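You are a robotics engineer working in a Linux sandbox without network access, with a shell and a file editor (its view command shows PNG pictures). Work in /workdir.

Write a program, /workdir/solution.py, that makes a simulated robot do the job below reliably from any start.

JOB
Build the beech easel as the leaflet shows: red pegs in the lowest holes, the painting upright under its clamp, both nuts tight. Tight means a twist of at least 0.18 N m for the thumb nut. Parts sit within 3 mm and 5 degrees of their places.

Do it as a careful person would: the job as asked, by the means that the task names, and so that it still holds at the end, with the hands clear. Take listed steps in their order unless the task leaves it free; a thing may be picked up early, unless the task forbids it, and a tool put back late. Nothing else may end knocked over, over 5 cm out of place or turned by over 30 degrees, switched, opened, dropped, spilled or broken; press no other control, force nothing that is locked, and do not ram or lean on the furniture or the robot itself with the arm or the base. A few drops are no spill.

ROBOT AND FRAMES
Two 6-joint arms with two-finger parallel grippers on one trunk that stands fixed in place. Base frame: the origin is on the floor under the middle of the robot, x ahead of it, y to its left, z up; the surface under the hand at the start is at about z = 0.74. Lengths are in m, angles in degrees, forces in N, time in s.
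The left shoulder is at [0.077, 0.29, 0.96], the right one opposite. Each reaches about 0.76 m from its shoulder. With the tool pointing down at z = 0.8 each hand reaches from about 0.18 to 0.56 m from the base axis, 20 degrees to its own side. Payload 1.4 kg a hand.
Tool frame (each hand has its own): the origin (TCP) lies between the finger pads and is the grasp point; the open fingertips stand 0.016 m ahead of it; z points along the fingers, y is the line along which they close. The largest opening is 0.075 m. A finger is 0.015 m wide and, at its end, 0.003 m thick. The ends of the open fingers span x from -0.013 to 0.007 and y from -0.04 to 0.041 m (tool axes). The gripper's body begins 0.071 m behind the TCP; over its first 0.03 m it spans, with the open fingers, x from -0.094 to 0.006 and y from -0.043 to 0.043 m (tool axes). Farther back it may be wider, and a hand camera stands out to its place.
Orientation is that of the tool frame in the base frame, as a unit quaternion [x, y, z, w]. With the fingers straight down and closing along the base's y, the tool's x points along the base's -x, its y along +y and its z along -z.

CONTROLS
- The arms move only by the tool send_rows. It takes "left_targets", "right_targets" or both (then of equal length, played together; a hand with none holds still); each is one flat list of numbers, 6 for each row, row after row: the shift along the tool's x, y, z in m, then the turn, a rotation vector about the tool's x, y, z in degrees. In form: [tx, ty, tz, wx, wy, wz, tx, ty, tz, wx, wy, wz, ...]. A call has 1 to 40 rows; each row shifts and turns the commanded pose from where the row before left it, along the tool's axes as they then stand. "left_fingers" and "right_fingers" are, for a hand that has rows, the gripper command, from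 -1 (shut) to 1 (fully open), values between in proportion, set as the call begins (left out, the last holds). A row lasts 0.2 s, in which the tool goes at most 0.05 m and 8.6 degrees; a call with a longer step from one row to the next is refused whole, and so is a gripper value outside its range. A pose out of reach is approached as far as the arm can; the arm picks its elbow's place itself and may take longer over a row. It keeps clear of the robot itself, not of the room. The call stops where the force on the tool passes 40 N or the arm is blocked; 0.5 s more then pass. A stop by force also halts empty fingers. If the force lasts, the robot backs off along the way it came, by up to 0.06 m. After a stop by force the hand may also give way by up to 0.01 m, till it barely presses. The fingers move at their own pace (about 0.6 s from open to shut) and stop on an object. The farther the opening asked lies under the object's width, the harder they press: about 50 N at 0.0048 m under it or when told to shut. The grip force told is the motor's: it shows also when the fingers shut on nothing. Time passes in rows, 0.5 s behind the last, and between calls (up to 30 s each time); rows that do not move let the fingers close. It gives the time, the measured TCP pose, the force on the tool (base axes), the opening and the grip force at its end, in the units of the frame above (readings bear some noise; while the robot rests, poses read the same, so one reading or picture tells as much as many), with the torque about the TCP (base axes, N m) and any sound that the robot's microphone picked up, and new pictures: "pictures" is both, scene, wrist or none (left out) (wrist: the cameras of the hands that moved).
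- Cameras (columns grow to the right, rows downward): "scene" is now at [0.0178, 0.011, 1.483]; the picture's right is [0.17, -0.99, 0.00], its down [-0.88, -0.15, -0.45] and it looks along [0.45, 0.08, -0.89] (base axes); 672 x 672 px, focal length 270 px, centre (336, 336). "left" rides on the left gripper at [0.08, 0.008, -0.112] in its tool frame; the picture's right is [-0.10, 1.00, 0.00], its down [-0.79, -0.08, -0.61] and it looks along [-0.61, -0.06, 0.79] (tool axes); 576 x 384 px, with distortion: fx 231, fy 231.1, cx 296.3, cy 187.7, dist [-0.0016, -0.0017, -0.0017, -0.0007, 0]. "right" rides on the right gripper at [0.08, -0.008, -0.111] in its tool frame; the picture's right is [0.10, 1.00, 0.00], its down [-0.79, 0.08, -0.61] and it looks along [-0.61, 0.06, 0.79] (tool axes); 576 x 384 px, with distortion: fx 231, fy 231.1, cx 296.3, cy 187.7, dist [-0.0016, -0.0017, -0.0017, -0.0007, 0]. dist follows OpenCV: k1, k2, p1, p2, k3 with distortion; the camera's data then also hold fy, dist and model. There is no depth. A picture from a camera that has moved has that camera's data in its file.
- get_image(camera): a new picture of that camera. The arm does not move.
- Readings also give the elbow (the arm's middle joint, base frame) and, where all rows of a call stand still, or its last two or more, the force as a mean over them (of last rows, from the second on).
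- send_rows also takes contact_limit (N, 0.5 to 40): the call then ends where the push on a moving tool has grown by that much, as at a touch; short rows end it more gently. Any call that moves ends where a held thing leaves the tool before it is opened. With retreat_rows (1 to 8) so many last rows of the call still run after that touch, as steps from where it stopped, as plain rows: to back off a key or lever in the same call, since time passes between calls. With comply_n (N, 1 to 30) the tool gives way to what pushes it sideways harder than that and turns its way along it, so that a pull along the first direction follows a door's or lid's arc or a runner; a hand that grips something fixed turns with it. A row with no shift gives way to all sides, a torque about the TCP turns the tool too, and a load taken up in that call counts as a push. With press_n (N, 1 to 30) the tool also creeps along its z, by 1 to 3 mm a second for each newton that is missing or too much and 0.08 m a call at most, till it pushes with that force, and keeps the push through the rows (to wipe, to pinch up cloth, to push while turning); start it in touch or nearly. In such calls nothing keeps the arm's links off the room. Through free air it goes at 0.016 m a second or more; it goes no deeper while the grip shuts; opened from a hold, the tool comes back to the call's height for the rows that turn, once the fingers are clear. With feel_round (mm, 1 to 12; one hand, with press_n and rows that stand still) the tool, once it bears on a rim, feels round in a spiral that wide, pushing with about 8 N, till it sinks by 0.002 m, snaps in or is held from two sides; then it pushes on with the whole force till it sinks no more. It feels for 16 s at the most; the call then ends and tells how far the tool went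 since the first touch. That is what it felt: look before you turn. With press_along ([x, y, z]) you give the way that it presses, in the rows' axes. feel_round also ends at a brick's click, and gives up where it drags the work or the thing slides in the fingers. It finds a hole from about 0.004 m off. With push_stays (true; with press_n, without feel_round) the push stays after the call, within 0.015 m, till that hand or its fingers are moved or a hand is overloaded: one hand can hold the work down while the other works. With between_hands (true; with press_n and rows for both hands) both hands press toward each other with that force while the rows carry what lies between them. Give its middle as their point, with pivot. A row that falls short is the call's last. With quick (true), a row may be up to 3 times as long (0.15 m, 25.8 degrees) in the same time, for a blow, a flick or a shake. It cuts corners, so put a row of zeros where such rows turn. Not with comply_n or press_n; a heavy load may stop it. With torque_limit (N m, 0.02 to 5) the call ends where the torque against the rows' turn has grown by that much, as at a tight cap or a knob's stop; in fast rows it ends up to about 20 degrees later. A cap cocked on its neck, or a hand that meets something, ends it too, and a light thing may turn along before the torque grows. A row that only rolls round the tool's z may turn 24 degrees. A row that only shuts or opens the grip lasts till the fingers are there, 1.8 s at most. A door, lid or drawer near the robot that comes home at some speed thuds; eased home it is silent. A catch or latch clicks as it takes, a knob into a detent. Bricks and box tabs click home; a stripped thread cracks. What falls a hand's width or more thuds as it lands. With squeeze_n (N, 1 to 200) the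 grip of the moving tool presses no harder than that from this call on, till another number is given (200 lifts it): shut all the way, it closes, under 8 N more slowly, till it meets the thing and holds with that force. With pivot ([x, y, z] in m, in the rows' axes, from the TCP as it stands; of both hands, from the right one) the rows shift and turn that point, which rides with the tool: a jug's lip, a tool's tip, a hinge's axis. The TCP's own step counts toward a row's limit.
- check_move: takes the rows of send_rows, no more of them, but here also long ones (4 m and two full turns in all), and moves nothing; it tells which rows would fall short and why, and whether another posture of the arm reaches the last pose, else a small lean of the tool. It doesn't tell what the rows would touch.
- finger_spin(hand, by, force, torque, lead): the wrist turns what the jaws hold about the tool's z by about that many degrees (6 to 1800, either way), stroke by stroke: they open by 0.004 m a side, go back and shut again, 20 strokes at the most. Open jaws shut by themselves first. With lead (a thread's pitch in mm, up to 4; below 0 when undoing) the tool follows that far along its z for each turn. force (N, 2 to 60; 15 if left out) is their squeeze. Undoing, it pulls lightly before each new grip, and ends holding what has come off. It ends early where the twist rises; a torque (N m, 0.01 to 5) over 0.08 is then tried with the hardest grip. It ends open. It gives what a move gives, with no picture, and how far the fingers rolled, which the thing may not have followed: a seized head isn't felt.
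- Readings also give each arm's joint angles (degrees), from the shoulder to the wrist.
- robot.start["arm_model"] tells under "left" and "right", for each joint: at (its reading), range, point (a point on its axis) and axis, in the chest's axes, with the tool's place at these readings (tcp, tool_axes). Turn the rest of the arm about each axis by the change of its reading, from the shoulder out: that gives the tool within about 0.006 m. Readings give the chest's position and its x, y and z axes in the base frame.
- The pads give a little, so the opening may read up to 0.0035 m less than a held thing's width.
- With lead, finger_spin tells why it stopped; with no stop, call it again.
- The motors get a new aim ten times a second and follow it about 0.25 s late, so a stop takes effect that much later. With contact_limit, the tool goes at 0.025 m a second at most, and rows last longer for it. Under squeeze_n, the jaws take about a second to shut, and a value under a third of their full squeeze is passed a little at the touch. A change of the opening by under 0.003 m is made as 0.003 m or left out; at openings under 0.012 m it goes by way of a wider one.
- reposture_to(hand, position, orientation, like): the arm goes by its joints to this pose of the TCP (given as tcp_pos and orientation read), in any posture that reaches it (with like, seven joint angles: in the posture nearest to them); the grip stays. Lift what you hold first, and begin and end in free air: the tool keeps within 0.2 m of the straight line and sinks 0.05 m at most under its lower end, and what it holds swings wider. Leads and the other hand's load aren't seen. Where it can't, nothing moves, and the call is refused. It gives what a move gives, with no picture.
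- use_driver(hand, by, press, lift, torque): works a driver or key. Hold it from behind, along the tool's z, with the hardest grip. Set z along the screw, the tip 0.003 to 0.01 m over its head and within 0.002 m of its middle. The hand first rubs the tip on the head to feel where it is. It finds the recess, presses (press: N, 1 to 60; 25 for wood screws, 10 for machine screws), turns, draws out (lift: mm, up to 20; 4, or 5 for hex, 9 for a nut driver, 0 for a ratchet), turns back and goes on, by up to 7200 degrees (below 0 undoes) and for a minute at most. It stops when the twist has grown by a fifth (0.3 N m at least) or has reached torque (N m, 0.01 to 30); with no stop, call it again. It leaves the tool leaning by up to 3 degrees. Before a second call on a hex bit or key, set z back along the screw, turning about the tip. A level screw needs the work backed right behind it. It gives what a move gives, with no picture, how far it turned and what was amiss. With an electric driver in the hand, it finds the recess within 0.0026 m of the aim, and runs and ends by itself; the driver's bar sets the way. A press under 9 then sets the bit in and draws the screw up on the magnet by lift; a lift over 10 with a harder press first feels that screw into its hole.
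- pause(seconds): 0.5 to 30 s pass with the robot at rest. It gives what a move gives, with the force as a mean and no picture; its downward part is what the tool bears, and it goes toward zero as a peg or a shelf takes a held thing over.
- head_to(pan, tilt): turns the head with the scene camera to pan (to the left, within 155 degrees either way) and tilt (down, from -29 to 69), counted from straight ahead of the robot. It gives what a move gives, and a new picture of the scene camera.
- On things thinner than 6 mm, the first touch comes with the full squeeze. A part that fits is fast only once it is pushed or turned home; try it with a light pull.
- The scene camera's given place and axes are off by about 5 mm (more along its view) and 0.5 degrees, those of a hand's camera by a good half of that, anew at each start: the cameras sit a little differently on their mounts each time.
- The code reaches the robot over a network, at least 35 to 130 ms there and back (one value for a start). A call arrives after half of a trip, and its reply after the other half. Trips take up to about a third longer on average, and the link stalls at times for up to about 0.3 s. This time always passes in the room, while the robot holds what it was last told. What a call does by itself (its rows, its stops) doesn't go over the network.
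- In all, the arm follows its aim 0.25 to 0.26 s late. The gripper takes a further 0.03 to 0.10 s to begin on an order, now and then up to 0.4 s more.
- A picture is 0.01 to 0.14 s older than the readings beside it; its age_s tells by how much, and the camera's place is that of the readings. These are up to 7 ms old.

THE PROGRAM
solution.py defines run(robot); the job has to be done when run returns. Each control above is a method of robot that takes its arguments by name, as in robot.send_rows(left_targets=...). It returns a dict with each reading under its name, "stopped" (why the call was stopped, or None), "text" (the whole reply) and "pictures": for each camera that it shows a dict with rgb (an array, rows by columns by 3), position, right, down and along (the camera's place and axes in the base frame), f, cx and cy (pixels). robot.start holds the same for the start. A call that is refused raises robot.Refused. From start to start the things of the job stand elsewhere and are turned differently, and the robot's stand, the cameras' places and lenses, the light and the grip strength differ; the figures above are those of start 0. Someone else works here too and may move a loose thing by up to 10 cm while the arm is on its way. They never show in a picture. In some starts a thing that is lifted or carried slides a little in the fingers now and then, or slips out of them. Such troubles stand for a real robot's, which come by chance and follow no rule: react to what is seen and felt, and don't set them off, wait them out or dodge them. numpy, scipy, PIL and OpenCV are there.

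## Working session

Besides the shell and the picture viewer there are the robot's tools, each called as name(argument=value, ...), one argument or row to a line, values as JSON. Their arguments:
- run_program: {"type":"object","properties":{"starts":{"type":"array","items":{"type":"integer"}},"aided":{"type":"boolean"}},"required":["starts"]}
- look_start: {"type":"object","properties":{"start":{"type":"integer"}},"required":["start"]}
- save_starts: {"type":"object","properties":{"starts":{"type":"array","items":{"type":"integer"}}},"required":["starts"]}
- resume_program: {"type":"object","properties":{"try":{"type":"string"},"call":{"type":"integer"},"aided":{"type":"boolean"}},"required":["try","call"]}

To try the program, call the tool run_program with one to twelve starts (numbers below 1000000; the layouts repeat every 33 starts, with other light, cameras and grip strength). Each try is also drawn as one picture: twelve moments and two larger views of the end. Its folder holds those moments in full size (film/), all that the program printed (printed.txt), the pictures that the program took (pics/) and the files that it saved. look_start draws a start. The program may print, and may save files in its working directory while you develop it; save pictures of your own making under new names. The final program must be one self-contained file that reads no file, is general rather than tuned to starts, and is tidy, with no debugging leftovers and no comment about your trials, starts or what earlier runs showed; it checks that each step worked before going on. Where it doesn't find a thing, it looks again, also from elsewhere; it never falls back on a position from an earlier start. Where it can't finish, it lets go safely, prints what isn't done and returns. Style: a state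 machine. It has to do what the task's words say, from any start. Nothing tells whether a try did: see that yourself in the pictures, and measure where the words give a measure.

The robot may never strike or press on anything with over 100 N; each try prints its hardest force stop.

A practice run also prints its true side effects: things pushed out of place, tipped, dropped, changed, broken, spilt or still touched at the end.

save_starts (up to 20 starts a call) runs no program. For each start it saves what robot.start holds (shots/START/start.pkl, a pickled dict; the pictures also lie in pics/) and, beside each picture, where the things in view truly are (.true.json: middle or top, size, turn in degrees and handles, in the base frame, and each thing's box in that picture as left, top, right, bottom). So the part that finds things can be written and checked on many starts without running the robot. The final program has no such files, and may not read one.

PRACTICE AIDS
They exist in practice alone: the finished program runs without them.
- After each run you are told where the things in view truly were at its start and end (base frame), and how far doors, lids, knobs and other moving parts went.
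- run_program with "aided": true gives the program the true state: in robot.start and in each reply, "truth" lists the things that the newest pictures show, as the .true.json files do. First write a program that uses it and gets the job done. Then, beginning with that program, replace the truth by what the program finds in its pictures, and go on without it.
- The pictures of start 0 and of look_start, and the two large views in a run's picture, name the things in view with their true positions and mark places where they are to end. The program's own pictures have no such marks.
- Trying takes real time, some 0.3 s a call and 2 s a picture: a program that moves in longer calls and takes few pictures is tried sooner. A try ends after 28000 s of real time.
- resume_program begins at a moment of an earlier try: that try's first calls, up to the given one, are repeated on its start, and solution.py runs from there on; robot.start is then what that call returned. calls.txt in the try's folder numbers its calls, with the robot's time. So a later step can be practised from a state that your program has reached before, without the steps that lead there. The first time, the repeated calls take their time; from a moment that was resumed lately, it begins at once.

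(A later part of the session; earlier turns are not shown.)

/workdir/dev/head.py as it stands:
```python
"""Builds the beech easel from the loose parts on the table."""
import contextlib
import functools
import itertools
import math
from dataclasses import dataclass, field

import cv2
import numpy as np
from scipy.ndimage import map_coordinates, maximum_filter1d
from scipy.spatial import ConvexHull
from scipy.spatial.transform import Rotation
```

```bash
cd /workdir/dev; cat >> head.py <<'EOF'

class Trouble(Exception):
    """A step did not go as it should."""

EOF
tail -8 head.py; head -5 kin.py; cat mk.py view.py lib.py e1.py; sed -n 290,312p builder.py
```

```text
from scipy.ndimage import map_coordinates, maximum_filter1d
from scipy.spatial import ConvexHull
from scipy.spatial.transform import Rotation


class Trouble(Exception):
    """A step did not go as it should."""


# ---------------------------------------------------------------- poses and kinematics
# Lengths are in metres and angles in degrees. A pose is a 4x4 matrix, or a stack of them.
# A twist is a shift (m) and a turn (rad).

"""mk.py EXP [run call state]: builds solution.py from the modules, the harness and an experiment file."""
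import sys,pickle,base64
MODS='head kin shapes parts eye belief space world finder grasps routes planner arms builder'.split()
import os
src=''.join(open(f'/workdir/dev/{m}.py').read() for m in MODS if os.path.exists(f'/workdir/dev/{m}.py'))
if sys.argv[1]!='final':
    src+=open('/workdir/dev/dbg.py').read()+open('/workdir/dev/harness.py').read()+open(f'/workdir/dev/{sys.argv[1]}.py').read()
    if len(sys.argv)>2:
        from view import RUN; marks=RUN(sys.argv[2])['marks']
        keys=[k for k in marks if k[0]==int(sys.argv[3]) and (len(sys.argv)<5 or k[1]==sys.argv[4])]
        print(keys[0]); src+='\nRESUME=(%d,%r)\n'%(keys[0][0],base64.b64encode(marks[keys[0]]))
open('/workdir/solution.py','w').write(src)
import os; os.environ['MODS']=' '.join(m for m in 'head kin shapes parts eye belief space world finder grasps routes planner arms builder dbg harness'.split() if os.path.exists(f'/workdir/dev/{m}.py'))
from lib import *
from crop import sheet
import sys
_R={}
def RUN(r):
    if r not in _R: _R[r]=load(r)
    return _R[r]
def looked(r,n,k=0):
    n,cam,st,pic,truth=[l for l in RUN(r)['looks'] if l[0]==n][k]
    return thaw(st),cam,unpack(pic),truth
def mark(r,n): return thaw([v for k,v in RUN(r)['marks'].items() if k[0]==n][-1])
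def show(r,n,z=2,box=None,k=0,raw=False):
    b,cam,pic,truth=looked(r,n,k); w=b.world; P=Picture(pic)
    if raw:
        x0,y0,x1,y1=box or (0,0,P.width,P.height)
        return cv2.resize((255*(P.rgb[y0:y1,x0:x1,::-1]/255)**0.8).astype(np.uint8),None,fx=z,fy=z,interpolation=cv2.INTER_CUBIC)
    w.look(P,cam); w.belief.covariance=w.belief.covariance*1e-6; f=w.fit(P,cam,[p for p in w.parts if p.found]); return overlay(f,z,box)
if __name__=='__main__':
    r=sys.argv[1]; raw='raw' in sys.argv; ns=[int(a) for a in sys.argv[2:] if a.isdigit()]
    zoom='zoom' in sys.argv
    sheet([show(r,n,*( (3,(180,60,420,260)) if zoom else (1.4 if len(ns)>1 else 2,None)),raw=raw) for n in ns],min(len(ns),2))
import os
os.environ['OPENBLAS_NUM_THREADS']='1'
import os
for _f in os.environ.get('MODS','head kin shapes eye').split():
    exec(compile(open(f'/workdir/dev/{_f}.py').read(),f'/workdir/dev/{_f}.py','exec'))
np.set_printoptions(precision=3,suppress=True,linewidth=170)
class E(Dev):
    TROUBLES=5; MAXTIME=5400; MAXCALLS=1800
def run(robot): launch(robot,E)
        tool, easel, routes, costs = self.world.tools[hand], self.planner.easel(), routes_of(kind.name, move.seat), []
        space = Space(hand, self.world.opening[hand], self.planner.obstacles())
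        for k, route in enumerate(routes):
            poses = np.array([self.stance(easel, stage.corner, step) for stage in route for step in stage.steps])
            cost = reach_cost(hand, poses, tool.offset())
            if np.isfinite(cost):
                cost += room_cost(space.clearance(ik(hand, poses)).min() + 0.003)
            lever = norm(self.point(route[0].corner) - tool.pose()[:3, 3])
            costs.append(min(cost, 50) + 3 * move.tried.count(k) + lever / 0.004 + 0.1 * k)
        move.tried.append(int(np.argmin(costs)))
        self.route, self.engaged, self.repeats = list(routes[move.tried[-1]]), False, 0
        back = [at(-easel[:3, :3] @ kind.way_in * distance) for distance in (0.025, 0.012, 0.004)]
        if len(move.tried) > 1:
            return self.look_on if len(move.tried) % 2 else self.align
        if kind.name == 'painting':
            back = [at(easel[:3, :3] @ [0, -0.022, 0.02])] + back
        first = self.stance(easel, self.route[0].corner, self.route[0].steps[0])
        self.look(self.reach(hand, first, [lambda T, step=step: step @ T for step in back]), hand)
        return self.look_on

    def look_on(self):
        """Brings the free hand's camera to where it sees the joint from a second side."""
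        move, hand, other, kind = self.move, self.move.hand, OTHER[self.move.hand], self.move.part.kind
```

```bash
cd /workdir/dev; cat parts.py routes.py grasps.py
```

```text
# ---------------------------------------------------------------- the easel's parts (mm)
# The easel's frame is its sill's: x to the right, y to the back, z up from the table.

SPAN = 56.0
POSTS_Y = -36.3
PITCH, THREAD = 1.0, 5.6
TIGHT = 0.32
HOVER = 0.007


def pair(half_x, *rest):
    """A box at each of the easel's two sides."""
    return [(x - half_x, x + half_x, *rest) for x in (-SPAN, SPAN)]


def place(x, y, z):
    return shift(x * MM, y * MM, z * MM)


@dataclass(eq=False)
class Kind:
    """A kind of part: its looks, its bulk, where it may be gripped, and where it belongs."""
    name: str
    shape: Shape
    bulk: list
    grips: list
    seats: list
    entry: float
    spins: np.ndarray = None
    rest: np.ndarray = None
    way_in: tuple = (0, 0, -1)
    squeeze: float = 60.0
    give: float = 0.3
    round: bool = False
    spot: tuple = (0, 0, 0)
    view: tuple = (0, 0, 0)
    mouths: tuple = ((0, 0, 0),)
    taker: str = None
    play: tuple = (0.4, 0.4, 0.5, 0.5, 0.5)

    def __post_init__(self):
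        self.shape.done()
        self.bulk = np.array(self.bulk, float).reshape(-1, 3, 2) * MM
        self.spins = SAME[None] if self.spins is None else self.spins
        self.rest = SAME if self.rest is None else self.rest
        self.entry *= MM
        self.way_in, self.view = np.array(self.way_in, float), np.array(self.view)
        self.play = np.r_[np.array([*self.play[:2], 0.15]) * MM, np.radians(self.play[2:])]
        self.spot, self.mouths = np.array(self.spot) * MM, np.array(self.mouths) * MM
        self.mouth = self.mouths.mean(0)


def make_kinds():
    half_turn, any_turn = rz(np.array([0, 180])), rz(np.arange(0, 360, 15))
    sill = Shape('beech').block([(-100, 100, -14, 14, 0, 28)], pair(12.6, -14, 14, 13.9, 28))
    foot = Shape('beech').block([(-12, 12, -83, 83, 0, 28)], [
        (-12, 12, -69.85, -52.65, 15.8, 28), (-12, 12, 38.7, 67.9, 0, 14.3), (-6.3, 6.3, 7.55, 26.45, 5, 28)])
    rail = Shape('beech').block([(-85, 85, -8, 8, 0, 28), (-26, 26, -54, -8, 0, 11.8)], pair(12.6, -8, 8, 0, 12.3))
    rail.rod((0, -31, 11.8), (0, -31, 20), 20, 'brass').disc((0, -31, 20), UP, 17.7, 'unknown')
    upright = Shape('beech').block([(-6, 6, -9, 9, -21, 0)])
    upright.hull(rectangle(9, 12, 0) + rectangle(9, 12, 196.2) + rectangle(5, 7.7, 200.3))
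    upright.rod((0, 0, 200), (0, 0, 222), 2.8, 'steel', rims=(1,))
    for z, s in itertools.product((22, 44, 66), (-1, 1)):
        upright.disc((0, 12 * s, z), (0, s, 0), 4.1)
    peg = Shape('red').hull([(8.66 * math.cos(t), y, 8.66 * math.sin(t))
                             for t in (np.arange(8) + 0.5) * math.pi / 4 for y in (-16, 0)])
    peg.rod((0, 0, 0), (0, 22, 0), 3.7, rims=(1,))
    ledge_bulk = [(-90, 90, -38, 18, 0, 16), (-90, 90, -38, -32.3, 16, 23)]
    ledge = Shape('beech').block(ledge_bulk, pair(9.8, -12.6, 12.6, 0, 16))
    painting = Shape('canvas').block([(-70, 70, -8, 8, 0, 100)])
    for band, low, high in (('meadow', 0.2, 26), ('trees', 26, 68), ('sky', 68, 99.8)):
        painting.solid(corners((-69.8, 69.8, -8.05, -7.9, low, high)), band)
    clamp = Shape('walnut').block([(-74, 74, -38, 18, 6.3, 22), (-74, 74, -38, -32.5, 0, 6.3),
                                   (-30, 30, 0, 18, 0, 6.3)], pair(9.8, -12.6, 12.6, 6.3, 22))
    head = Shape('beech').block([(-80, 80, -12, 12, 0, 12)])
    for x in (-SPAN, SPAN):
        head.disc((x, 0, 12), UP, 3.55).disc((x, 0, 0), -UP, 3.55)
    nut = Shape('black').rod((0, 0, 6.4), (0, 0, 19), 13.7).rod((0, 0, 0), (0, 0, 6.4), 7.1, rims=(0,))
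    cup = Shape('steel').rod((0, 0, 0), (0, 0, 33.9), 16, 'mirror', rims=()).disc((0, 0, 33.9), UP, 16, 'rim')

    posts = [(-SPAN, 0, 0), (SPAN, 0, 0)]

    def both(y, z):
        return [place(x, y, z) for x in (-SPAN, SPAN)]

    return [
        Kind('sill', sill, [(-100, 100, -14, 14, 0, 28)],
             [(-43, 43, -14, 14, 0, 28), (69, 100, -14, 14, 0, 28), (-100, -69, -14, 14, 0, 28)], [SAME], 0, half_turn),
        Kind('foot', foot, [(-12, 12, -83, 83, 0, 28)],
             [(-12, 12, -83, 38, 0, 28), (-12, 12, 68, 83, 0, 28)], both(-53.3, 0), 28, spot=(0, 18, 0), view=(0, 1, 0),
             mouths=[(0, 53.3, 0)], play=(0.3, 0.3, 0.1, 0.2, 1.3)),
        Kind('dipper rail', rail, [(-85, 85, -8, 8, 0, 28), (-26, 26, -54, -8, 0, 12), (-11, 11, -51, -11, 12, 20),
                                   (-19, 19, -44, -18, 12, 20)],
             [(x - 8, x + 8, -8, 8, 12, 28) for x in (-30, -25, 25, 30)] + [(x - 8, x + 8, -8, 8, 0, 28) for x in (-79, 79)],
             [place(0, -114.55, 3.5)], 24.5, mouths=posts, taker='foot', play=(1.5, 0.5, 1.0, 0.1, 0.4)),
        Kind('upright', upright, [(-6, 6, -9, 9, -21, 0), (-9, 9, -12, 12, 0, 200), (-3, 3, -3, 3, 200, 222)],
             [(-9, 9, -12, 12, 4, 196)], both(POSTS_Y, 28), 21, half_turn, rx(-90),
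             spot=(0, 0, 55), view=(0, 0, -1), mouths=[(0, 0, -21)], taker='foot', play=(0.6, 0.5, 0.3, 0.3, 1.2)),
        Kind('peg', peg, [(-8, 8, -16, 0, -8, 8), (-4, 4, 0, 22, -4, 4)],
             [(-8, 8, -16, -4, -8, 8), (-8, 8, -19, -7, -8, 8)],
             both(POSTS_Y - 12, 50), 22, ry(np.arange(0, 360, 45)), way_in=(0, 1, 0), spot=(0, -8, 0),
             view=(0, 1, 0), mouths=[(0, 22, 0)], taker='upright', play=(0.6, 0.8, 1.5, 3, 1.5)),
        Kind('ledge', ledge, ledge_bulk, [(-90, 90, -38, 18, 0, 16)], [place(0, POSTS_Y, 57.8)], 192.2, mouths=posts, taker='upright', play=(0.7, 0.5, 1.5, 0.3, 0.4)),
        Kind('painting', painting, [(-70, 70, -8, 8, 0, 100)], [(-70, 70, -8, 8, 83, 100)],
             [place(0, POSTS_Y - 21.8, 73.8)], 7, squeeze=20, give=1.2, mouths=posts, taker='ledge', play=(1.5, 1.2, 1.0, 0.3, 0.8)),
        Kind('clamp', clamp, [(-74, 74, -38, 18, 0, 22)], [(-74, 74, -38, 18, 4, 22)],
             [place(0, POSTS_Y, 167.5)], 76.2, mouths=posts, taker='upright', play=(0.8, 0.8, 1.5, 0.5, 0.4)),
        Kind('head rail', head, [(-80, 80, -12, 12, 0, 12)], [(-80, 80, -12, 12, 0, 12)],
             [place(0, POSTS_Y, 228.2)], 21.8, half_turn, mouths=posts, taker='upright', play=(1.0, 1.0, 0.3, 0.2, 0.7)),
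        Kind('nut', nut, [(-14, 14, -14, 14, 0, 19)], [(-14, 14, -7, 7, 3, 19)], both(POSTS_Y, 240.2), 9.8, any_turn,
             round=True, taker='upright', play=(0.8, 0.8, 0.5, 0.5, 0)),
        Kind('cup', cup, [(-16, 16, -16, 16, 0, 34)], [(-16, 16, -7, 7, 12, 34)], [place(0, -145.55, 15.3)], 8.2,
             any_turn, squeeze=12, round=True, taker='dipper rail', play=(1.5, 1.2, 0.5, 0.5, 0))]


ORDER = make_kinds()
KINDS = {kind.name: kind for kind in ORDER}


def resting(kind, up):
    """The pose of a part that lies on the table with its middle over the origin and the given direction up."""
    up = unit(np.array(up, float))
    x = np.eye(3)[np.abs(up).argmin()]
    T = at(np.zeros(3), np.array([x, np.cross(up, x), up]))
    return shift(*-apply(T, kind.shape.middle)[:2], TABLE_Z - apply(T, np.vstack(kind.shape.corners))[:, 2].min()) @ T


def upward_axis(T):
    k = int(np.abs(T[2, :3]).argmax())
    return tuple(np.eye(3)[k] * np.sign(T[2, k]) + 0.0)


# ---------------------------------------------------------------- the gripper (mm, in the tool's frame)

FINGER_Z = np.array([16, 8, 0, -10, -20, -38, -52, -66.0])
FINGER_BACK = np.array([-5, -11, -18, -28, -38, -60, -90, -92.0])
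FINGER_OUTSIDE = np.array([2.2, 3.2, 4.5, 7.0, 10.2, 17.2, 21.5, 25.0])
FINGER_FRONT = 7.0
FULL_OPENING = 0.075


def finger_shape():
    """The finger on the side of +y, from its pad."""
    shape = Shape('black')
    rings = [[(x, y, z) for x in (FINGER_FRONT, back) for y in (0, outside)]
             for z, back, outside in zip(FINGER_Z, FINGER_BACK, FINGER_OUTSIDE)]
    for a, b in zip(rings, rings[1:]):
        shape.solid(a + b)
    return shape.edge([ring[1] for ring in rings[-2::-1]] + [ring[0] for ring in rings[:3]]).done()


def palm_shape():
    shape = Shape('black')
    shape.solid(corners((-94, 7, -45, 45, -84, -61)))
    shape.solid(corners((-73, -15, -29, 29, -190, -84)))
    return shape.done()


FINGER, PALM = finger_shape(), palm_shape()
MIRROR = np.diag([1.0, -1.0, 1.0, 1.0])
TABLE = Shape('table').block([(100, 1100, -700, 700, -30, -0.1)]).done()

PLATE = Shape('black').block([(-80, 165, -410, 410, 820, 890)]).done()


# ---------------------------------------------------------------- ways into the seats
# A tight joint is entered tilted: one corner is dipped in beside its place, slid to the wall, sunk and righted.
# Offsets from the seat are in mm and tilts are rotation vectors, both in the easel's axes.

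X, Y, NIL = np.array([1.0, 0, 0]), np.array([0, 1.0, 0]), np.zeros(3)


@dataclass
class Step:
    """Where a corner is to go. Along `wall` it meets a wall on the way, which may yield with the whole easel.

    A fine step is checked by a look and set again; a dip is made by the shoulder alone, so that it stays in line.
    With `press` (N) the part bears on a rim and is wiped along it to the wall.
    """
    offset: np.ndarray
    tilt: np.ndarray = (0, 0, 0)
    wall: np.ndarray = (0, 0, 0)
    tries: int = 2
    press: float = 0.0
    fine: bool = False
    dip: bool = False


@dataclass
class Stage:
    """Steps of a corner, the first touching nothing, that are to take the part's mouths, or it alone, below a height."""
    corner: np.ndarray
    steps: list
    below: float
    alone: bool = False


def hook(rim, width, toward, tilt, offset=NIL, lean=NIL, press=2.5, pull=2.5):
    """The steps that set the high edge of a tilted joint on the rim and wipe it on till it drops in at the wall."""
    dip, roll = width * abs(math.sin(math.radians(tilt))), np.cross(UP, toward * tilt)
    return [Step(offset - 4.5 * toward + UP * (rim + dip + 2), lean + roll),
            Step(offset + pull * toward + UP * (rim - 0.5), lean + roll, toward, press=press),
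            Step(offset + toward + UP * (rim - 6), lean + 0.5 * roll, toward, tries=1)]


def foot_route(side):
    across = hook(28, 24, side * X, 8, 6 * Y, -9 * X) + [Step((0, 5.5, 20), -8 * X, tries=1)]
    along = hook(13.9, 29, -Y, -8)
    return [Stage(np.array([-12 * side, 38.7, 0]), across, 23.5), Stage(np.array([0, 38.7, 0]), along, 10.5)]


def rail_route(side):
    near = hook(24.5, 25, side * X, -7, -10 * Y)[:2] + [Step((side, -10, 19), -6.5 * side * Y, side * X, tries=1)]
    far = [Step((-4.5 * side, -9, 30.5), -6 * side * Y), Step((-4.5 * side, -9, 26), -5 * side * Y, tries=1),
           Step((3 * side, -9, 24), -5 * side * Y, side * X, press=1.5),
           Step((side, -9, 18), -side * Y, side * X, tries=1), Step((0, -8, 13), 1.5 * side * Y, tries=1)]
    back = hook(12.2, 16, Y, 10, pull=4) + [Step((0, 0.5, 3), tries=1)]
    return [Stage(np.array([-43.4 * side, 0, 0]), near, 22.5, alone=True),
            Stage(np.array([68.6 * side, 0, 0]), far, 21.5, alone=True), Stage(np.array([0, -8, 12.3]), back, 8)]


def upright_route(x, y):
    tilt = np.cross(12 * x * X + 9 * y * Y, -UP)
    steps = [Step((-2.7 * x, -3 * y, 24), tilt), Step((-2.7 * x, -3 * y, 19.7), tilt, tries=3),
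             Step((3 * x, -1.5 * y, 19.7), tilt, x * X), Step((1.2 * x, 4.5 * y, 19.5), tilt, y * Y),
             Step((3 * x, 2.5 * y, 16), 0.6 * tilt, x * X + y * Y), Step((1.5 * x, 1.5 * y, 11), 0.15 * tilt, tries=1)]
    return [Stage(np.array([6 * x, 9 * y, -21]), steps, 16.5)]


def peg_route(toward, aside=NIL):
    """The peg keeps advancing, so that it stays in touch while the easel gives way and centres itself on it."""
    tilt = np.cross(24 * toward, Y)
    steps = [Step(aside - 3.3 * toward - 24 * Y, tilt, tries=4, fine=True), Step(aside - 3.3 * toward - 19 * Y, tilt),
             Step(aside - toward - 17.3 * Y, tilt, tries=1), Step(aside + 1.2 * toward - 16.3 * Y, tilt, tries=1),
             Step(1.2 * toward - 14.5 * Y, 0.55 * tilt, tries=1), Step(0.5 * toward - 11.5 * Y, 0.1 * tilt, tries=1)]
    return [Stage(22 * Y + 3.7 * toward, steps, 17)]


def nut_route(aside):
    return [Stage(NIL, [Step(aside + 12.2 * UP, tries=4, fine=True), Step(aside + 4 * UP, dip=True)], 7.6)]


def straight_route(kind):
    way, rim = kind.way_in, kind.entry / MM
    ledges = [(rim, 14), (rim - 21.8, 9)] if kind.name in ('ledge', 'clamp') else [(rim, min(rim, 8))]
    return [Stage(kind.mouth / MM, [Step(-way * (top + 2.5), tries=4, fine=kind.name == 'painting'),
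                                    Step(-way * (top - depth), tries=1)], top - 0.55 * depth) for top, depth in ledges]


HOME = {'painting': Step((0, 3.8, 0), 2 * X), 'clamp': Step((0, -1.5, 0))}


@functools.cache
def routes_of(name, seat):
    """The routes into a seat, each a list of stages."""
    signs = list(itertools.product((1, -1), repeat=2))
    if name == 'foot':
        return [foot_route(side) for side in (1, -1)]
    if name == 'dipper rail':
        return [rail_route(side) for side in (1, -1)]
    if name == 'upright':
        return [upright_route(*sign) for sign in signs]
    if name == 'peg':
        return [peg_route(UP, aside * X) for aside in (0, 1, -1)] + [peg_route(X), peg_route(-X)]
    if name == 'nut':
        return [nut_route(aside) for aside in (NIL, NIL, *apply(rz(np.array([0, 120, 240, 60, 180, 300])), 1.2 * X))]
    return [straight_route(KINDS[name])]


def displacement(seat, corner, step):
    """The motion, in the easel's frame, from a seat to a step of a route."""
    tilt = about(apply(seat, corner * MM), twisted(np.r_[NIL, np.radians(step.tilt)]))
    return at(np.array(step.offset) * MM) @ tilt


@functools.cache
def tilts_of(name, seat):
    """For each route into a seat, the motions to those of its steps that differ in tilt; for a nut, a long stroke."""
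    T = KINDS[name].seats[seat]
    if name == 'nut':
        return [about(T[:3, 3], rz(np.arange(-90, -161, -35)))]
    return [np.array(list({tuple(np.round(np.divide(step.tilt, 8))): displacement(T, stage.corner, step)
                           for stage in route[::-1] for step in stage.steps[::-1]}.values())[::-1])
            for route in routes_of(name, seat)]

# ---------------------------------------------------------------- grasps

@dataclass
class Grasps:
    """Tool poses in a part's frame, with the width gripped, the fingers' overlap and a cost."""
    poses: np.ndarray
    width: np.ndarray
    overlap: np.ndarray
    cost: np.ndarray

    def __getitem__(self, which):
        return Grasps(self.poses[which], self.width[which], self.overlap[which], self.cost[which])


@functools.cache
def grasps_of(name, up):
    """The ways to take a part from above when its axis `up` (a tuple) points up."""
    kind, up = KINDS[name], np.array(up, float)
    upward = int(np.abs(up).argmax())
    pitch = np.r_[-55:56:5.0]
    rows = []
    for box, across, flip in itertools.product(np.array(kind.grips, float).reshape(-1, 3, 2) * MM, range(3), (1, -1)):
        width, along = np.ptp(box[across]), 3 - upward - across
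        if across == upward or width > 0.06 or kind.round and (across or flip < 0 and upward == 2):
            continue
        bottom, top = np.sort(box[upward] * up[upward])
        tip = max(bottom + 0.003, top - 0.023)
        y = np.eye(3)[across] * flip
        level = at(np.zeros(3), np.c_[np.cross(y, -up), y, -up])
        inset = max(np.ptp(box[along]) / 2 - 0.008, 0)
        for offset in np.linspace(-inset, inset, 2 * int(inset / 0.009 + 0.5) + 1):
            point = box.mean(1) + np.eye(3)[along] * offset
            point[upward] = 0
            height = tip + 0.007 * np.cos(np.radians(pitch)) + 0.006 * np.abs(np.sin(np.radians(pitch)))
            poses = at(point + up * height[:, None]) @ level @ ry(pitch) @ shift(z=-0.009)
            cost = (np.square((point[along] - kind.spot[along]) / 0.045) + np.square(pitch / 35)
                    + 1.5 * (level[:3, 0] @ kind.view < -0.5) + 1.5 * (top - tip < 0.0091 < kind.shape.hi[2] - 0.006))
            overlap = ((kind.bulk * up[:, None]).max() - tip) / np.cos(np.radians(pitch))
            rows.append((poses, np.full(len(pitch), width), overlap, cost))
    if not rows:
        raise Trouble(f'the {name} cannot be taken as it lies')
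    grasps = Grasps(*[np.concatenate(column) for column in zip(*rows)])
    lying = resting(kind, tuple(up))
    room, _ = hand_room('left', lying @ grasps.poses, grasps.width, Obstacles().add_part(kind, lying))
    return grasps[np.isfinite(room_cost(room))]


def hand_room(hand, poses, width, obstacles, table_z=TABLE_Z, slack=(0.014, 0.009)):
    """The room that the opened hand has at some poses, and by how much it is best opened there."""
    room = np.zeros((len(slack), len(poses)))
    for w, (k, extra) in itertools.product(np.unique(width), enumerate(slack)):
        balls = hand_balls(hand, min(w + extra, FULL_OPENING))
        for some in np.array_split(np.nonzero(width == w)[0], len(poses) // 200 + 1):
            if len(some):
                placed = carried(poses[some], balls)
                room[k, some] = np.minimum(obstacles.clearance(placed), over_table(placed, table_z) * 2)
    return room.max(0), np.array(slack)[room.argmax(0)]


def room_cost(room):
    return np.where(room > 0.0028, np.square(np.maximum(0.007 - room, 0) / 0.003), np.inf)


def reach_cost(hand, poses, offset):
    """Poses (..., n, 4, 4) that an arm is to pass through: what it costs that they are near its limits."""
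    q = ik(hand, poses)
    margin = joint_margin(q - offset).min(-1)
    smooth = np.nan_to_num(np.abs(np.diff(q, axis=-2)).max((-1, -2), initial=0), nan=99) < 50
    stretch = np.square(np.maximum(62 - q[..., 2].min(-1), 0) / 18)
    return np.where((margin > 3) & smooth, np.square(np.maximum(12 - margin, 0) / 7) + stretch, np.inf)


def span_cost(hand, poses):
    """The cost of fitting a part far from the shoulder, where the arm moves more coarsely."""
    return np.square(np.maximum(norm(poses[..., :2, 3] - SHOULDER[hand][:2]) - 0.3, 0) / 0.12)


def seats_before(kind, seat):
    """The parts that may be on the easel when this one goes on, with their seats."""
    return [(other, T) for other in ORDER[:ORDER.index(kind) + 1] for k, T in enumerate(other.seats)
            if other is not kind or k != seat]


@dataclass
class Fittings:
    """Ways to put a part in its seat: grasp, spin, the tool's poses on the way (easel's frame), cost, opening."""
    grasp: np.ndarray
    spin: np.ndarray
    poses: np.ndarray
    cost: np.ndarray
    slack: np.ndarray


@functools.cache
def fittings_of(name, up, seat, hand):
    kind, grasps = KINDS[name], grasps_of(name, up)
    spin, grasp = [a.ravel() for a in np.indices((len(kind.spins), len(grasps.cost)))]
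    seated = kind.seats[seat] @ kind.spins[spin] @ grasps.poses[grasp]
    obstacles, with_part = Obstacles(), Obstacles().add_part(kind, kind.seats[seat])
    for other, T in seats_before(kind, seat):
        obstacles.add_part(other, T)
    with_part.boxes += obstacles.boxes
    room, slack = hand_room(hand, seated, grasps.width[grasp], with_part, 0.0)
    keep = np.isfinite(room_cost(room)) & ((seated[:, 2, 2] < -0.75) | (name != 'nut'))
    spin, grasp, seated, room, slack = spin[keep], grasp[keep], seated[keep], room[keep], slack[keep]
    way = [at(-kind.way_in * back) @ seated for back in steps(0, kind.entry + HOVER, 0.015)]
    out = seated @ shift(z=-grasps.overlap[grasp] - 0.006)
    tilted = [tilts_of(name, seat)[0][0] @ seated] if name == 'peg' else []
    for poses in way[1:] + [out] + tilted:
        room = np.minimum(room, hand_room(hand, poses, grasps.width[grasp], obstacles, 0.0, (0.012,))[0] + 0.001)
    cost = room_cost(room) + grasps.cost[grasp] * (3 if name == 'nut' else 1)
    keep = np.isfinite(cost)
    last = [about(kind.seats[seat][:3, 3], rz(-turn)) @ seated for turn in (30, 60, 90)] if name == 'nut' else [out]
    poses = np.stack([way[-1], way[len(way) // 2], seated] + last, 1)
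    return Fittings(grasp[keep], spin[keep], poses[keep], cost[keep], slack[keep])
```

```bash
cd /workdir/dev; cat finder.py t_plan.py t_find.py
```

```text
# ---------------------------------------------------------------- finding things on the table
# A surface's looks are its red, green and blue as shares of the table's, on top faces and on sides.

LOOKS_OF = {'table': [(1, 1, 1), (1, 1, 1)], 'unknown': [(1.5, 0.9, 0.65), (1.5, 1.1, 1.0)],
            'beech': [(2.05, 1.05, 0.63), (1.1, 0.58, 0.35)], 'walnut': [(1.3, 0.62, 0.47), (0.6, 0.31, 0.25)],
            'red': [(1.7, 0.52, 0.42), (1.3, 0.42, 0.34)], 'black': [(0.58, 0.42, 0.41), (0.3, 0.26, 0.26)],
            'hole': [(0.6, 0.3, 0.15), (0.6, 0.3, 0.15)], 'brass': [(1.4, 0.7, 0.28), (1.2, 0.6, 0.25)],
            'steel': [(1.15, 0.89, 0.88), (0.68, 0.68, 0.68)], 'rim': [(1.15, 0.89, 0.88), (1.15, 0.89, 0.88)],
            'mirror': [(1.15, 0.89, 0.88), (0.68, 0.68, 0.68)], 'canvas': [(2.3, 1.66, 1.52), (1.65, 1.24, 1.12)],
            'meadow': [(0.9, 0.8, 0.45), (0.7, 0.62, 0.36)], 'trees': [(1.8, 1.45, 1.35), (1.4, 1.13, 1.05)],
            'sky': [(2.3, 1.75, 1.7), (1.8, 1.38, 1.33)]}
MARGIN = 14
TO_TINT = np.float32([[0.25, 0.5, 0.25], [1.0, 0, -1.0], [1.2, -2.4, 1.2]]).T
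TINTS = (np.float32([LOOKS_OF[name] for name in SURFACES]) - 1) @ TO_TINT


def ways_up(kind):
    """The directions that may point up when a part lies on the table, the usual one first."""
    if kind.round:
        return [(0, 0, 1), (0, 1, 0), (0, 0, -1), (0, 0.69, 0.72)][:4 if kind.name == 'nut' else 2]
    size = kind.shape.hi - kind.shape.lo
    axes = [tuple(np.eye(3)[k] * s + 0.0) for k in (2, 0, 1) for s in (1, -1) if size[k] < 0.105]
    kept = [upward_axis(kind.rest)]
    for up in axes:
        if (np.abs(kind.spins[:, :3, :3] @ up - np.array(kept)[:, None]).max(-1) > 0.01).all():
            kept.append(up)
    return kept


@functools.cache
def probes_of(name, up):
    """Points on the top faces of a lying part, their surfaces, and points on the table around it."""
    kind, T = KINDS[name], resting(KINDS[name], up)
    line = np.arange(-kind.shape.radius - 0.008, kind.shape.radius + 0.008, MM)
    floor = np.stack(np.broadcast_arrays(line[:, None], line, TABLE_Z), -1)
    eye = np.array([0, 0, 20.0])
    distance, _, surface, owner = cast([(kind.shape, T)], eye, unit(floor.reshape(-1, 3) - eye))
    inside = (owner == 0).reshape(floor.shape[:2]).astype(np.uint8)
    within, beyond = [cv2.distanceTransform(mask, cv2.DIST_L2, 5).ravel() for mask in (inside, 1 - inside)]
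    random = np.random.default_rng(0)
    top, around = [random.permutation(np.nonzero(mask)[0])[:count]
                   for mask, count in ((within > 2, 64), (np.abs(beyond - 5) < 1, 40))]
    points = floor.reshape(-1, 3).copy()
    points[top, 2] = eye[2] - distance[top]
    return points[top], surface[top], points[around]


def distance_to(mask):
    return cv2.distanceTransform(np.uint8(mask == 0), cv2.DIST_L2, 5) * CELL


def hull_of(mask):
    filled = np.zeros(mask.shape, np.uint8)
    return (cv2.fillConvexPoly(filled, cv2.convexHull(cv2.findNonZero(np.uint8(mask))), 1) if mask.any() else filled) > 0


class TopView:
    """A picture laid flat on the table's plane; what known things hide is left out."""

    def __init__(self, picture, camera, things, balls, table):
        self.eye = eye = camera[:3, 3]
        self.rays = unit(MAP - eye)
        seen = apply(inv(camera), MAP)
        pixels = picture.project(seen)
        self.in_view = picture.inside(pixels) & (seen[..., 2] > 0.3 * norm(seen))
        hidden = np.zeros(MAP.shape[:2], np.uint8)
        for shape, T in things:
            window, _, _, covered = self.render(shape, T)
            hidden[window] |= covered
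        for ball in balls[balls[:, 2] < eye[2] - 0.1]:
            radius = (ball[3] + 0.02) * (eye[2] - TABLE_Z) / (eye[2] - ball[2]) / CELL
            cv2.circle(hidden, tuple(int(v) for v in self.cells(ball[:3])[::-1]), int(radius), 1, -1)
        self.visible = self.in_view & (cv2.dilate(hidden, np.ones((3, 3))) == 0)
        rgb = picture.sample(pixels) + picture.dark
        hue = np.log(rgb[..., :1] / rgb[..., 1:]).sum(-1)
        known = self.visible & (table > 0.01)
        usual = np.percentile(hue[known], 35) if known.any() else 0.0
        self.bare = self.visible & (np.abs(hue - usual) < 0.25)
        weighted = cv2.resize(np.dstack([rgb, np.ones_like(hue)]) * self.bare[..., None], None, None, 0.125, 0.125, cv2.INTER_AREA)
        weighted = cv2.resize(cv2.GaussianBlur(weighted, (0, 0), 3) + 0.01 * weighted.mean((0, 1)) + 1e-9, hue.shape[::-1])
        self.tint = cv2.GaussianBlur((rgb * weighted[..., 3:] / weighted[..., :3] - 1) @ TO_TINT, (0, 0), 0.8)
        self.visible &= (distance_to(hull_of(distance_to(~self.bare) > 0.015)) < 0.015) | (table > 0.01)
        self.padded = np.pad(np.dstack([self.tint, np.ones_like(hue)]) * self.visible[..., None], [(MARGIN, MARGIN)] * 2 + [(0, 0)])
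        self.focal, self.likeness = picture.f[0], {}
        self.near_table = self.visible & (distance_to(distance_to(self.bare) > 0.1) > 0.1)

    def cells(self, points):
        """Where points appear on the map."""
        scale = (self.eye[2] - TABLE_Z) / np.maximum(self.eye[2] - points[..., 2:], 0.01)
        return (self.eye[:2] + (points[..., :2] - self.eye[:2]) * scale - MAP[0, 0, :2]) / CELL

    def render(self, shape, T):
        """The window of the map around a thing, and in it: its surfaces, its sides, and its outline filled."""
        cells = self.cells(apply(T, corners(np.c_[shape.lo, shape.hi].ravel())))
        low, high = [np.clip(v, 0, MAP.shape[:2]).astype(int) for v in (cells.min(0) - 4, cells.max(0) + 5)]
        window = slice(low[0], high[0]), slice(low[1], high[1])
        rays = self.rays[window]
        _, normal, surface, owner = cast([(shape, T)], self.eye, rays.reshape(-1, 3))
        return window, *[a.reshape(rays.shape[:2]) for a in (surface, normal[:, 2] < 0.7, owner == 0)]

    def like(self, surface):
        """How much each cell looks like the top of a surface; where it is hidden, nothing speaks for or against."""
        if surface not in self.likeness:
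            least = [0.3, 0.1, 0.1] if TINTS[surface, 0].any() else [0.5, 0.25, 0.25]
            width = np.maximum(0.4 * norm(TINTS[surface, 0]), np.float32(least))
            like = np.exp(-0.5 * np.square((self.tint - TINTS[surface, 0]) / width).sum(-1))
            self.likeness[surface] = np.where(self.visible, like, np.float32(0.35))
        return self.likeness[surface]

    def score(self, probes, places, count=None):
        """A quick rating of places (x, y, turn in rad) by the first so many probes."""
        def lookup(surface, points):
            cos, sin = np.cos(places[:, 2:]), np.sin(places[:, 2:])
            x, y, z = np.float32(points.T)
            scale = np.float32((self.eye[2] - TABLE_Z) / (self.eye[2] - z) / CELL)
            eye, origin = np.float32(self.eye), np.float32((self.eye - MAP[0, 0]) / CELL)
            return cv2.remap(self.like(surface), (places[:, 1:2] - eye[1] + sin * x + cos * y) * scale + origin[1],
                             (places[:, :1] - eye[0] + cos * x - sin * y) * scale + origin[0], cv2.INTER_LINEAR)

        top, surfaces, around = [p[:count] for p in probes]
        raised = around + UP * (probes[0][:, 2].max() - TABLE_Z)
        inside = sum(lookup(s, top[surfaces == s]).sum(1) for s in np.unique(surfaces)) / len(top)
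        return inside * (0.4 + 0.6 * np.maximum(*[lookup(SURFACE_ID['table'], p) for p in (around, raised)]).mean(1))

    def proposals(self, kind, up):
        """The likeliest poses of a part that lies with some axis up."""
        probes = top, surfaces, _ = probes_of(kind.name, up)
        surface, size = np.bincount(surfaces).argmax(), norm(top[:, :2]).max()
        turns = np.zeros(1) if kind.round and abs(up[2]) == 1 else steps(0, 2 * math.pi, 0.005 / size)[1:]
        cells = MAP[::2, ::2][((self.like(surface) > 0.3) & self.near_table)[::2, ::2]]
        random = np.random.default_rng(0)
        cells, places = random.permutation(cells)[:4000], []
        for anchor in top[surfaces == surface][:2]:
            spot = self.eye + (cells - self.eye) * (self.eye[2] - anchor[2]) / (self.eye[2] - TABLE_Z)
            middle = spot[:, None, :2] - apply(rz(np.degrees(turns)), anchor)[:, :2]
            places.append(np.dstack([middle, np.broadcast_to(turns, middle.shape[:2])]).reshape(-1, 3))
        places = np.float32(np.vstack(places))
        for count, kept in ((6, 20000), (None, 3000)) if len(places) else ():
            scores = np.concatenate([self.score(probes, some, count) for some in np.array_split(places, len(places) // 20000 + 1)])
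            places = places[np.argsort(-scores)[:kept]]
        poses = []
        while len(places) and len(poses) < 20:
            best = places[0]
            places = places[(norm(places[:, :2] - best[:2]) > max(0.6 * size, 0.02)) | (np.abs(np.cos(places[:, 2] - best[2])) < 0.8)]
            for width in (0.003, 0.0015, 0.0007):
                tried = np.float32(np.vstack([best, best + random.normal(0, width, (80, 3)) * [1, 1, (len(turns) > 1) / size]]))
                best = tried[self.score(probes, tried).argmax()]
            for turn in (0, 180)[:len(turns)]:
                poses.append(self.centred(kind, shift(*best[:2]) @ rz(math.degrees(best[2]) + turn) @ resting(kind, up)))
        return poses

    def paint(self, kind, T):
        """The window around a part, its outline filled, and the tints that it should give there."""
        window, surface, side, covered = self.render(kind.shape, T)
        tints = TINTS[surface, side.astype(int)] * covered[..., None]
        blur = math.hypot(0.8, 0.5 * norm(T[:3, 3] - self.eye) / self.focal / CELL)
        return window, covered, cv2.GaussianBlur(tints, (0, 0), blur) if covered.any() else tints

    def centred(self, kind, T):
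        """The pose shifted on the table to where the part explains most."""
        window, covered, wanted = self.paint(kind, T)
        if not covered.any():
            return T
        wide = tuple(slice(w.start, w.stop + 2 * MARGIN) for w in window)
        gain = cv2.matchTemplate(self.padded[wide], np.dstack([2 * wanted, -0.7 * np.square(wanted).sum(-1)]), cv2.TM_CCORR)
        gain = cv2.resize(gain, None, None, 5, 5, cv2.INTER_CUBIC)
        move = ((np.array(np.unravel_index(gain.argmax(), gain.shape)) - 2) / 5 - MARGIN) * CELL
        return shift(*move * (self.eye[2] - T[2, 3] - 0.01) / (self.eye[2] - TABLE_Z)) @ T

    def rate(self, kind, T):
        """How much of the picture a part at a pose explains, that as a share of its due, and its share in sight."""
        window, covered, wanted = self.paint(kind, T)
        visible = self.visible[window]
        if (covered & visible).sum() < 10:
            return 0.0, 0.0, 0.0
        near = visible & (cv2.dilate(np.uint8(covered), np.ones((3, 3))) > 0)
        weight = [0.35 if kind.shape.surface == 'steel' else 1, 1, 1]
        tint, wanted = self.tint[window][near] * weight, wanted[near] * weight
        rest = np.square(tint - wanted).sum()
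        return np.square(tint).sum() - rest, 1 - rest / np.square(wanted).sum(), visible[covered].mean()

    def turned_round(self, kind, T):
        """Whether a part explains the picture better when it lies in the same place the other way round."""
        turned = about(apply(T, kind.shape.middle), rz(180)) @ T
        if gap(turned, T @ kind.spins)[1].min() < 10:
            return False
        turned = self.centred(kind, turned)
        return self.cover(kind, turned)[self.cover(kind, T)].mean() > 0.6 and self.rate(kind, turned)[0] > 1.02 * self.rate(kind, T)[0]

    def cover(self, kind, T):
        window, _, _, covered = self.render(kind.shape, T)
        mask = np.zeros(MAP.shape[:2], bool)
        mask[window] = covered
        return mask


class Finder:
    """Finds the parts, the table's free top and the other things on it."""
    LIKELY = {'beech': 0.84, 'walnut': 0.8, 'red': 0.7, 'black': 0.86, 'canvas': 0.7, 'steel': 0.5}

    def __init__(self, world):
        self.world = world

    def view(self, picture, camera, without=()):
        world = self.world
        things = [(shape, T) for shape, T, frame in world.scenery()[1:] if frame not in without] + [(PLATE, SAME)]
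        balls = [whole_arm(hand, world.tools[hand].angles()) for hand in HANDS if hand != camera]
        return TopView(picture, world.cameras[camera].pose(), things, np.vstack(balls), world.table)

    def check(self, picture, camera, parts, strict=False):
        """Counts as lost those of some loose parts whose places are in sight and do not show them."""
        view = self.view(picture, camera, parts)
        for part in parts:
            gain, quality, in_sight = view.rate(part.kind, part.pose())
            if in_sight > 0.5 and unit(view.eye - part.middle())[2] > 0.55:
                least = self.LIKELY[part.kind.shape.surface] - (0.05 if strict else 0.35)
                part.found = gain > 0 and quality > least or self.world.support.get(part, 0) > 0.65
                part.found &= not (strict and view.turned_round(part.kind, part.pose()))

    def review(self, picture, camera, part):
        """Decides from close by which way up a round part has come to lie."""
        world, kind, middle, options = self.world, part.kind, part.middle(), []
        eye = world.cameras[camera].pose()[:3, 3]
        for up in ways_up(kind):
            for turn in np.arange(0, 360, 360 if abs(up[2]) == 1 else 30):
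                T = rz(turn) @ resting(kind, up)
                spot = eye + (middle - eye) * (eye[2] - apply(T, kind.shape.middle)[2]) / (eye[2] - middle[2])
                part.lay(shift(*spot[:2]) @ T, on_table(3, 10 * (abs(up[2]) < 1)))
                fit = world.fit(picture, camera, [part])
                options.append((fit.support[part] + 0.05 * (up[2] == 1), part.nominal, part.spread, fit))
        rating, T, doubt, fit = max(options, key=lambda option: option[0])
        part.lay(T, doubt)
        fit.accept()
        part.found, part.upset = rating > 0.3, rating < 0.3

    def lost(self):
        return [part for part in self.world.parts if not part.found]

    def find(self, picture, camera):
        """Gives the lost parts the places that explain the picture best; tells whether any was found."""
        lost, view, options = self.lost(), self.view(picture, camera), []
        for kind in dict.fromkeys(part.kind for part in lost):
            upset = any(part.upset for part in lost if part.kind is kind)
            for k, up in enumerate(ways_up(kind)[:None if upset else 1]):
                for T in view.proposals(kind, up):
                    gain, quality, in_sight = view.rate(kind, T)
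                    if quality > self.LIKELY[kind.shape.surface] and in_sight > 0.55 and self.possible(kind, T):
                        options.append((gain * quality ** 4 * (1 - 0.05 * (k > 0)), quality, kind, T))
        taken = np.zeros(MAP.shape[:2], bool)
        for _, quality, kind, T in sorted(options, key=lambda option: -option[0]):
            part, cover = next(part for part in lost if part.kind is kind), view.cover(kind, T)
            if taken[cover].mean() < 0.3 and not part.found:
                taken |= cover
                part.lay(T, on_table(2.5, 0 if kind.round and abs(T[2, 2]) > 0.9 else 0.15 / kind.shape.radius))
                part.quality = quality
        return taken.any()

    def possible(self, kind, T):
        """Whether a part can lie at a pose: not far off, and not within the other things on the table."""
        middle = apply(T, kind.shape.middle)
        return middle[0] < 0.78 and self.world.furniture.clearance(np.r_[middle, 0][None, None])[0] > 0

    def map_table(self, picture):
        """Takes the table's bare top as free room, and what else stands on it as obstacles."""
        world = self.world
        view = self.view(picture, 'scene', world.parts)
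        free = view.bare.copy()
        for part in world.parts:
            if part.found:
                free |= cv2.dilate(view.cover(part.kind, part.pose()).astype(np.uint8), np.ones((5, 5))) > 0
        free = cv2.morphologyEx(free.astype(np.uint8), cv2.MORPH_OPEN, np.ones((3, 3)))
        labels = cv2.connectedComponents(free)[1]
        free = (labels == np.bincount(labels[world.table > 0], minlength=2)[1:].argmax() + 1).astype(np.uint8)
        free = cv2.morphologyEx(free, cv2.MORPH_CLOSE, np.ones((7, 7)))
        world.table = distance_to(free == 0) - distance_to(free)
        others = cv2.morphologyEx(((free == 0) & hull_of(free) & view.visible).astype(np.uint8), cv2.MORPH_OPEN, np.ones((9, 9)))
        if self.lost():
            _, labels, sizes, _ = cv2.connectedComponentsWithStats(others)
            others &= sizes[labels, cv2.CC_STAT_AREA] > 0.02 / CELL ** 2
        world.furniture = Obstacles()
        for column in range(0, MAP.shape[1], 20):
            rows = np.nonzero(others[:, column:column + 20].any(1))[0]
            if len(rows):
                self.add_obstacle(view, free[:, column:column + 20].all(1), rows[0], column)

    def add_obstacle(self, view, free, row, column):
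        """A stepped block from where a thing stands, as high as the strip of the table that it hides allows."""
        (near, right, _), behind = MAP[row, column], np.nonzero(free[row:])[0]
        depth = behind[0] * CELL if len(behind) else 0.4
        height = min((view.eye[2] - TABLE_Z) * depth / (near + depth - view.eye[0]), 0.28)
        boxes = [[(near + k * 0.035, near + min(depth, 0.25)), (right, right + 20 * CELL), (0, min(0.095 * (k + 1), height))]
                 for k in range(math.ceil(height / 0.095))]
        self.world.furniture.add(shift(z=TABLE_Z), np.array(boxes))
import os; os.environ['MODS']='head kin shapes parts eye belief space world grasps routes planner dbg'
from lib import *
import time,sys,lay,pickle
os.chdir('/workdir')
TAB=pickle.load(open('dev/tables.pkl','rb'))
def setup(s):
    st=pickle.load(open(f'shots/{s}/start.pkl','rb'))
    w=World(st); truth=lay.things(s); from_truth(w,truth)
    x0,x1,y0,y1=TAB[s]
    w.table=np.min([MAP[...,0]-x0,x0+0.68-MAP[...,0],MAP[...,1]-y0,y1-MAP[...,1]],0)
    lf=[t for t in truth if t['name']=='leaflet']
    c,yaw=(lf[0]['centre'],lf[0]['yaw']) if lf else ([max(x0+0.55,0.72),-0.06,0],-90)
    w.furniture.add(shift(c[0],c[1],TABLE_Z)@rz(yaw),np.array([[[-0.21,0.21],[-0.097,0.097],[0,0.09]],[[-0.21,0.21],[-0.045,0.097],[0.09,0.18]],[[-0.21,0.21],[0.007,0.097],[0.18,0.265]]]),'leaflet')
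    for p in w.parts:
        if not p.found: p.lay(shift(0.3,-0.55)@resting(p.kind,upward_axis(p.kind.rest)),on_table(1,1))
    return w
def dry(s,seed=None):
    w=setup(s); P=Planner(w); t=time.time(); rng=np.random.default_rng(seed)
    ok=P.choose_site(); ts=time.time()-t
    if not ok: print(s,'NO SITE'); return
    if seed is not None:
        for h in HANDS: w.belief.mean[w.tools[h].steady]=rng.normal(0,1,6)*np.radians([1.2,1.5,2,3,2,2])
    log=[]; T0=time.time()
    for kind in KINDS.values():
        n=0
        while P.open_seats(kind):
            t=time.time(); m=P.next_move(kind); dt=time.time()-t; n+=1
            if m is None or n>12:
                p=next(p for p in w.parts if p.kind is kind and p.loose()); seat=P.open_seats(kind)[0]
                log.append('FAIL %s%s'%(kind.name,p.middle()[:2].round(2)))
                p.fix(None,P.site@kind.seats[seat],on_table(1,1)); p.seat=seat; continue
            if m.seat is None: m.part.lay(m.target,on_table(1,1)); m.part.moves+=1; log.append('(%s%s%s)'%(m.part.kind.name[:2],m.hand[0].upper(),' rake' if m.raked else ' tw' if not m.part.kind.round and gap(m.swing,SAME)[1]>1 else ''))
            else:
                m.part.fix(None,P.easel()@m.target,on_table(1,1)); m.part.seat=m.seat; log.append('%s%s%.0f'%(kind.name[:2],m.hand[0].upper(),m.cost))
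                if kind.name=='sill': w.sill.fix(None,P.site,on_table(1,1))
                if kind.name=='foot' and seed is not None:
                    D=about(w.sill.middle(),rz(rng.normal(0,1.5)))@shift(*rng.normal(0,0.005,2))
                    for p in w.parts:
                        if p.seat is not None: p.fix(None,D@p.pose(),on_table(1,1))
            if dt>8: log[-1]+='[%.0fs]'%dt
    print(s,'site',P.site[:2,3].round(2),heading(P.site[:3,1]).round(),'%.0f+%.0fs'%(ts,time.time()-T0),len(log),' '.join(log),flush=True)
if __name__=='__main__':
    for s in sys.argv[1:]: dry(*map(int,s.split(':')))
import os; os.environ['MODS']='head kin shapes parts eye belief space world finder dbg'
from lib import *
import pickle,time,sys
from crop import sheet
def unpack(p):
    p=dict(p); p['rgb']=cv2.imdecode(p['rgb'],1); return p
def errors(w,truth):
    out=[]
    for p in w.parts:
        c=[T for k,T in true_poses(truth) if k is p.kind]
        if not p.found: out.append('%s LOST'%p.kind.name); continue
        if not c: continue
        T=min(c,key=lambda T:norm(apply(T,p.kind.shape.middle)-p.middle()))
        d=norm(apply(T,p.kind.shape.middle)-p.middle())*1000; a=gap(T@p.kind.spins,p.pose())[1].min()
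        out.append('%s %.2f%s'%(p.kind.name[:4],p.quality,'' if d<25 and a<8 else ' BAD(%.0f,%.0f)'%(d,a)))
    return ' '.join(out)
def survey(s):
    L=pickle.load(open(f'/workdir/runs/029_start{s}/survey.pkl','rb'))
    st=dict(L[0][1]); st['pictures']={c:unpack(p) for c,_,p in L[:3]}
    w=World(st); F=Finder(w)
    for h in HANDS: w.fit(Picture(st['pictures'][h]),h,[w.tools[h]]).accept()
    cam,r,p=L[3]; w.read(r); P=Picture(unpack(p)); w.aim_head(P)
    F.find(P,cam)
    while F.lost() and F.find(P,cam): pass
    sup=w.look(P,cam); F.map_table(P)
    return w,F,L,P,sup
if __name__=='__main__':
  T=[]
  for s in (1,2,6,9,11,19,21,32):
    t=time.time(); w,F,L,P,sup=survey(s)
    print(s,'%.1fs'%(time.time()-t),errors(w,L[3][1]['truth']),'| sup',np.round(np.percentile(list(sup.values()),[0,50]),2),len(w.furniture.boxes))
    if 0: print('    false',sorted([(round(float(q),2),k.name,T[:2,3].round(2).tolist()) for _,q,k,T in F.options if min(norm(apply(T,k.shape.middle)-p.middle())-p.kind.shape.radius for p in w.parts if p.found)>0.01])[::-1][:3])
    if 'w' in sys.argv:
      for cam,r,p in L[4:]:
        w.read(r); Q=Picture(unpack(p)); sup=w.look(Q,cam); v=F.view(Q,cam,w.parts)
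        print('   ',cam,' '.join('%s %.2f/%.2f'%(p.kind.name[:4],q,sup.get(p,-1)) for p in w.parts if p.found for _,q,i in [v.rate(p.kind,p.pose())] if i>0.55 and (q<0.85 or sup.get(p,1)<0.5)),end='')
        if not all(p.found for p in w.parts):
            t=time.time(); lost=[p for p in w.parts if not p.found]; F.find(Q,cam); print(" found",[(p.kind.name,round(float(p.quality),2)) for p in lost if p.found],end="")
        print()
      print('   ->',[x for x in errors(w,L[3][1]['truth']).split() if 'BAD' in x or 'LOST' in x])
    im=cv2.remap(P.rgb,*P.project(apply(inv(w.cameras['scene'].pose()),MAP)).astype(np.float32).transpose(2,0,1),cv2.INTER_LINEAR).astype(np.uint8)[:,:,::-1].copy()
    im[np.abs(w.table)<0.003]=(0,0,255)
    for into,half,*_ in w.furniture.boxes:
        c=inv(into)[:2,3]; a,b=[tuple(((c+k*half[:2]-MAP[0,0,:2])/CELL).astype(int)[::-1].tolist()) for k in (-1,1)]; cv2.rectangle(im,a,b,(255,0,255),1)
    T.append(im[::-1,::-1])
  sheet(T[:6],2)
```

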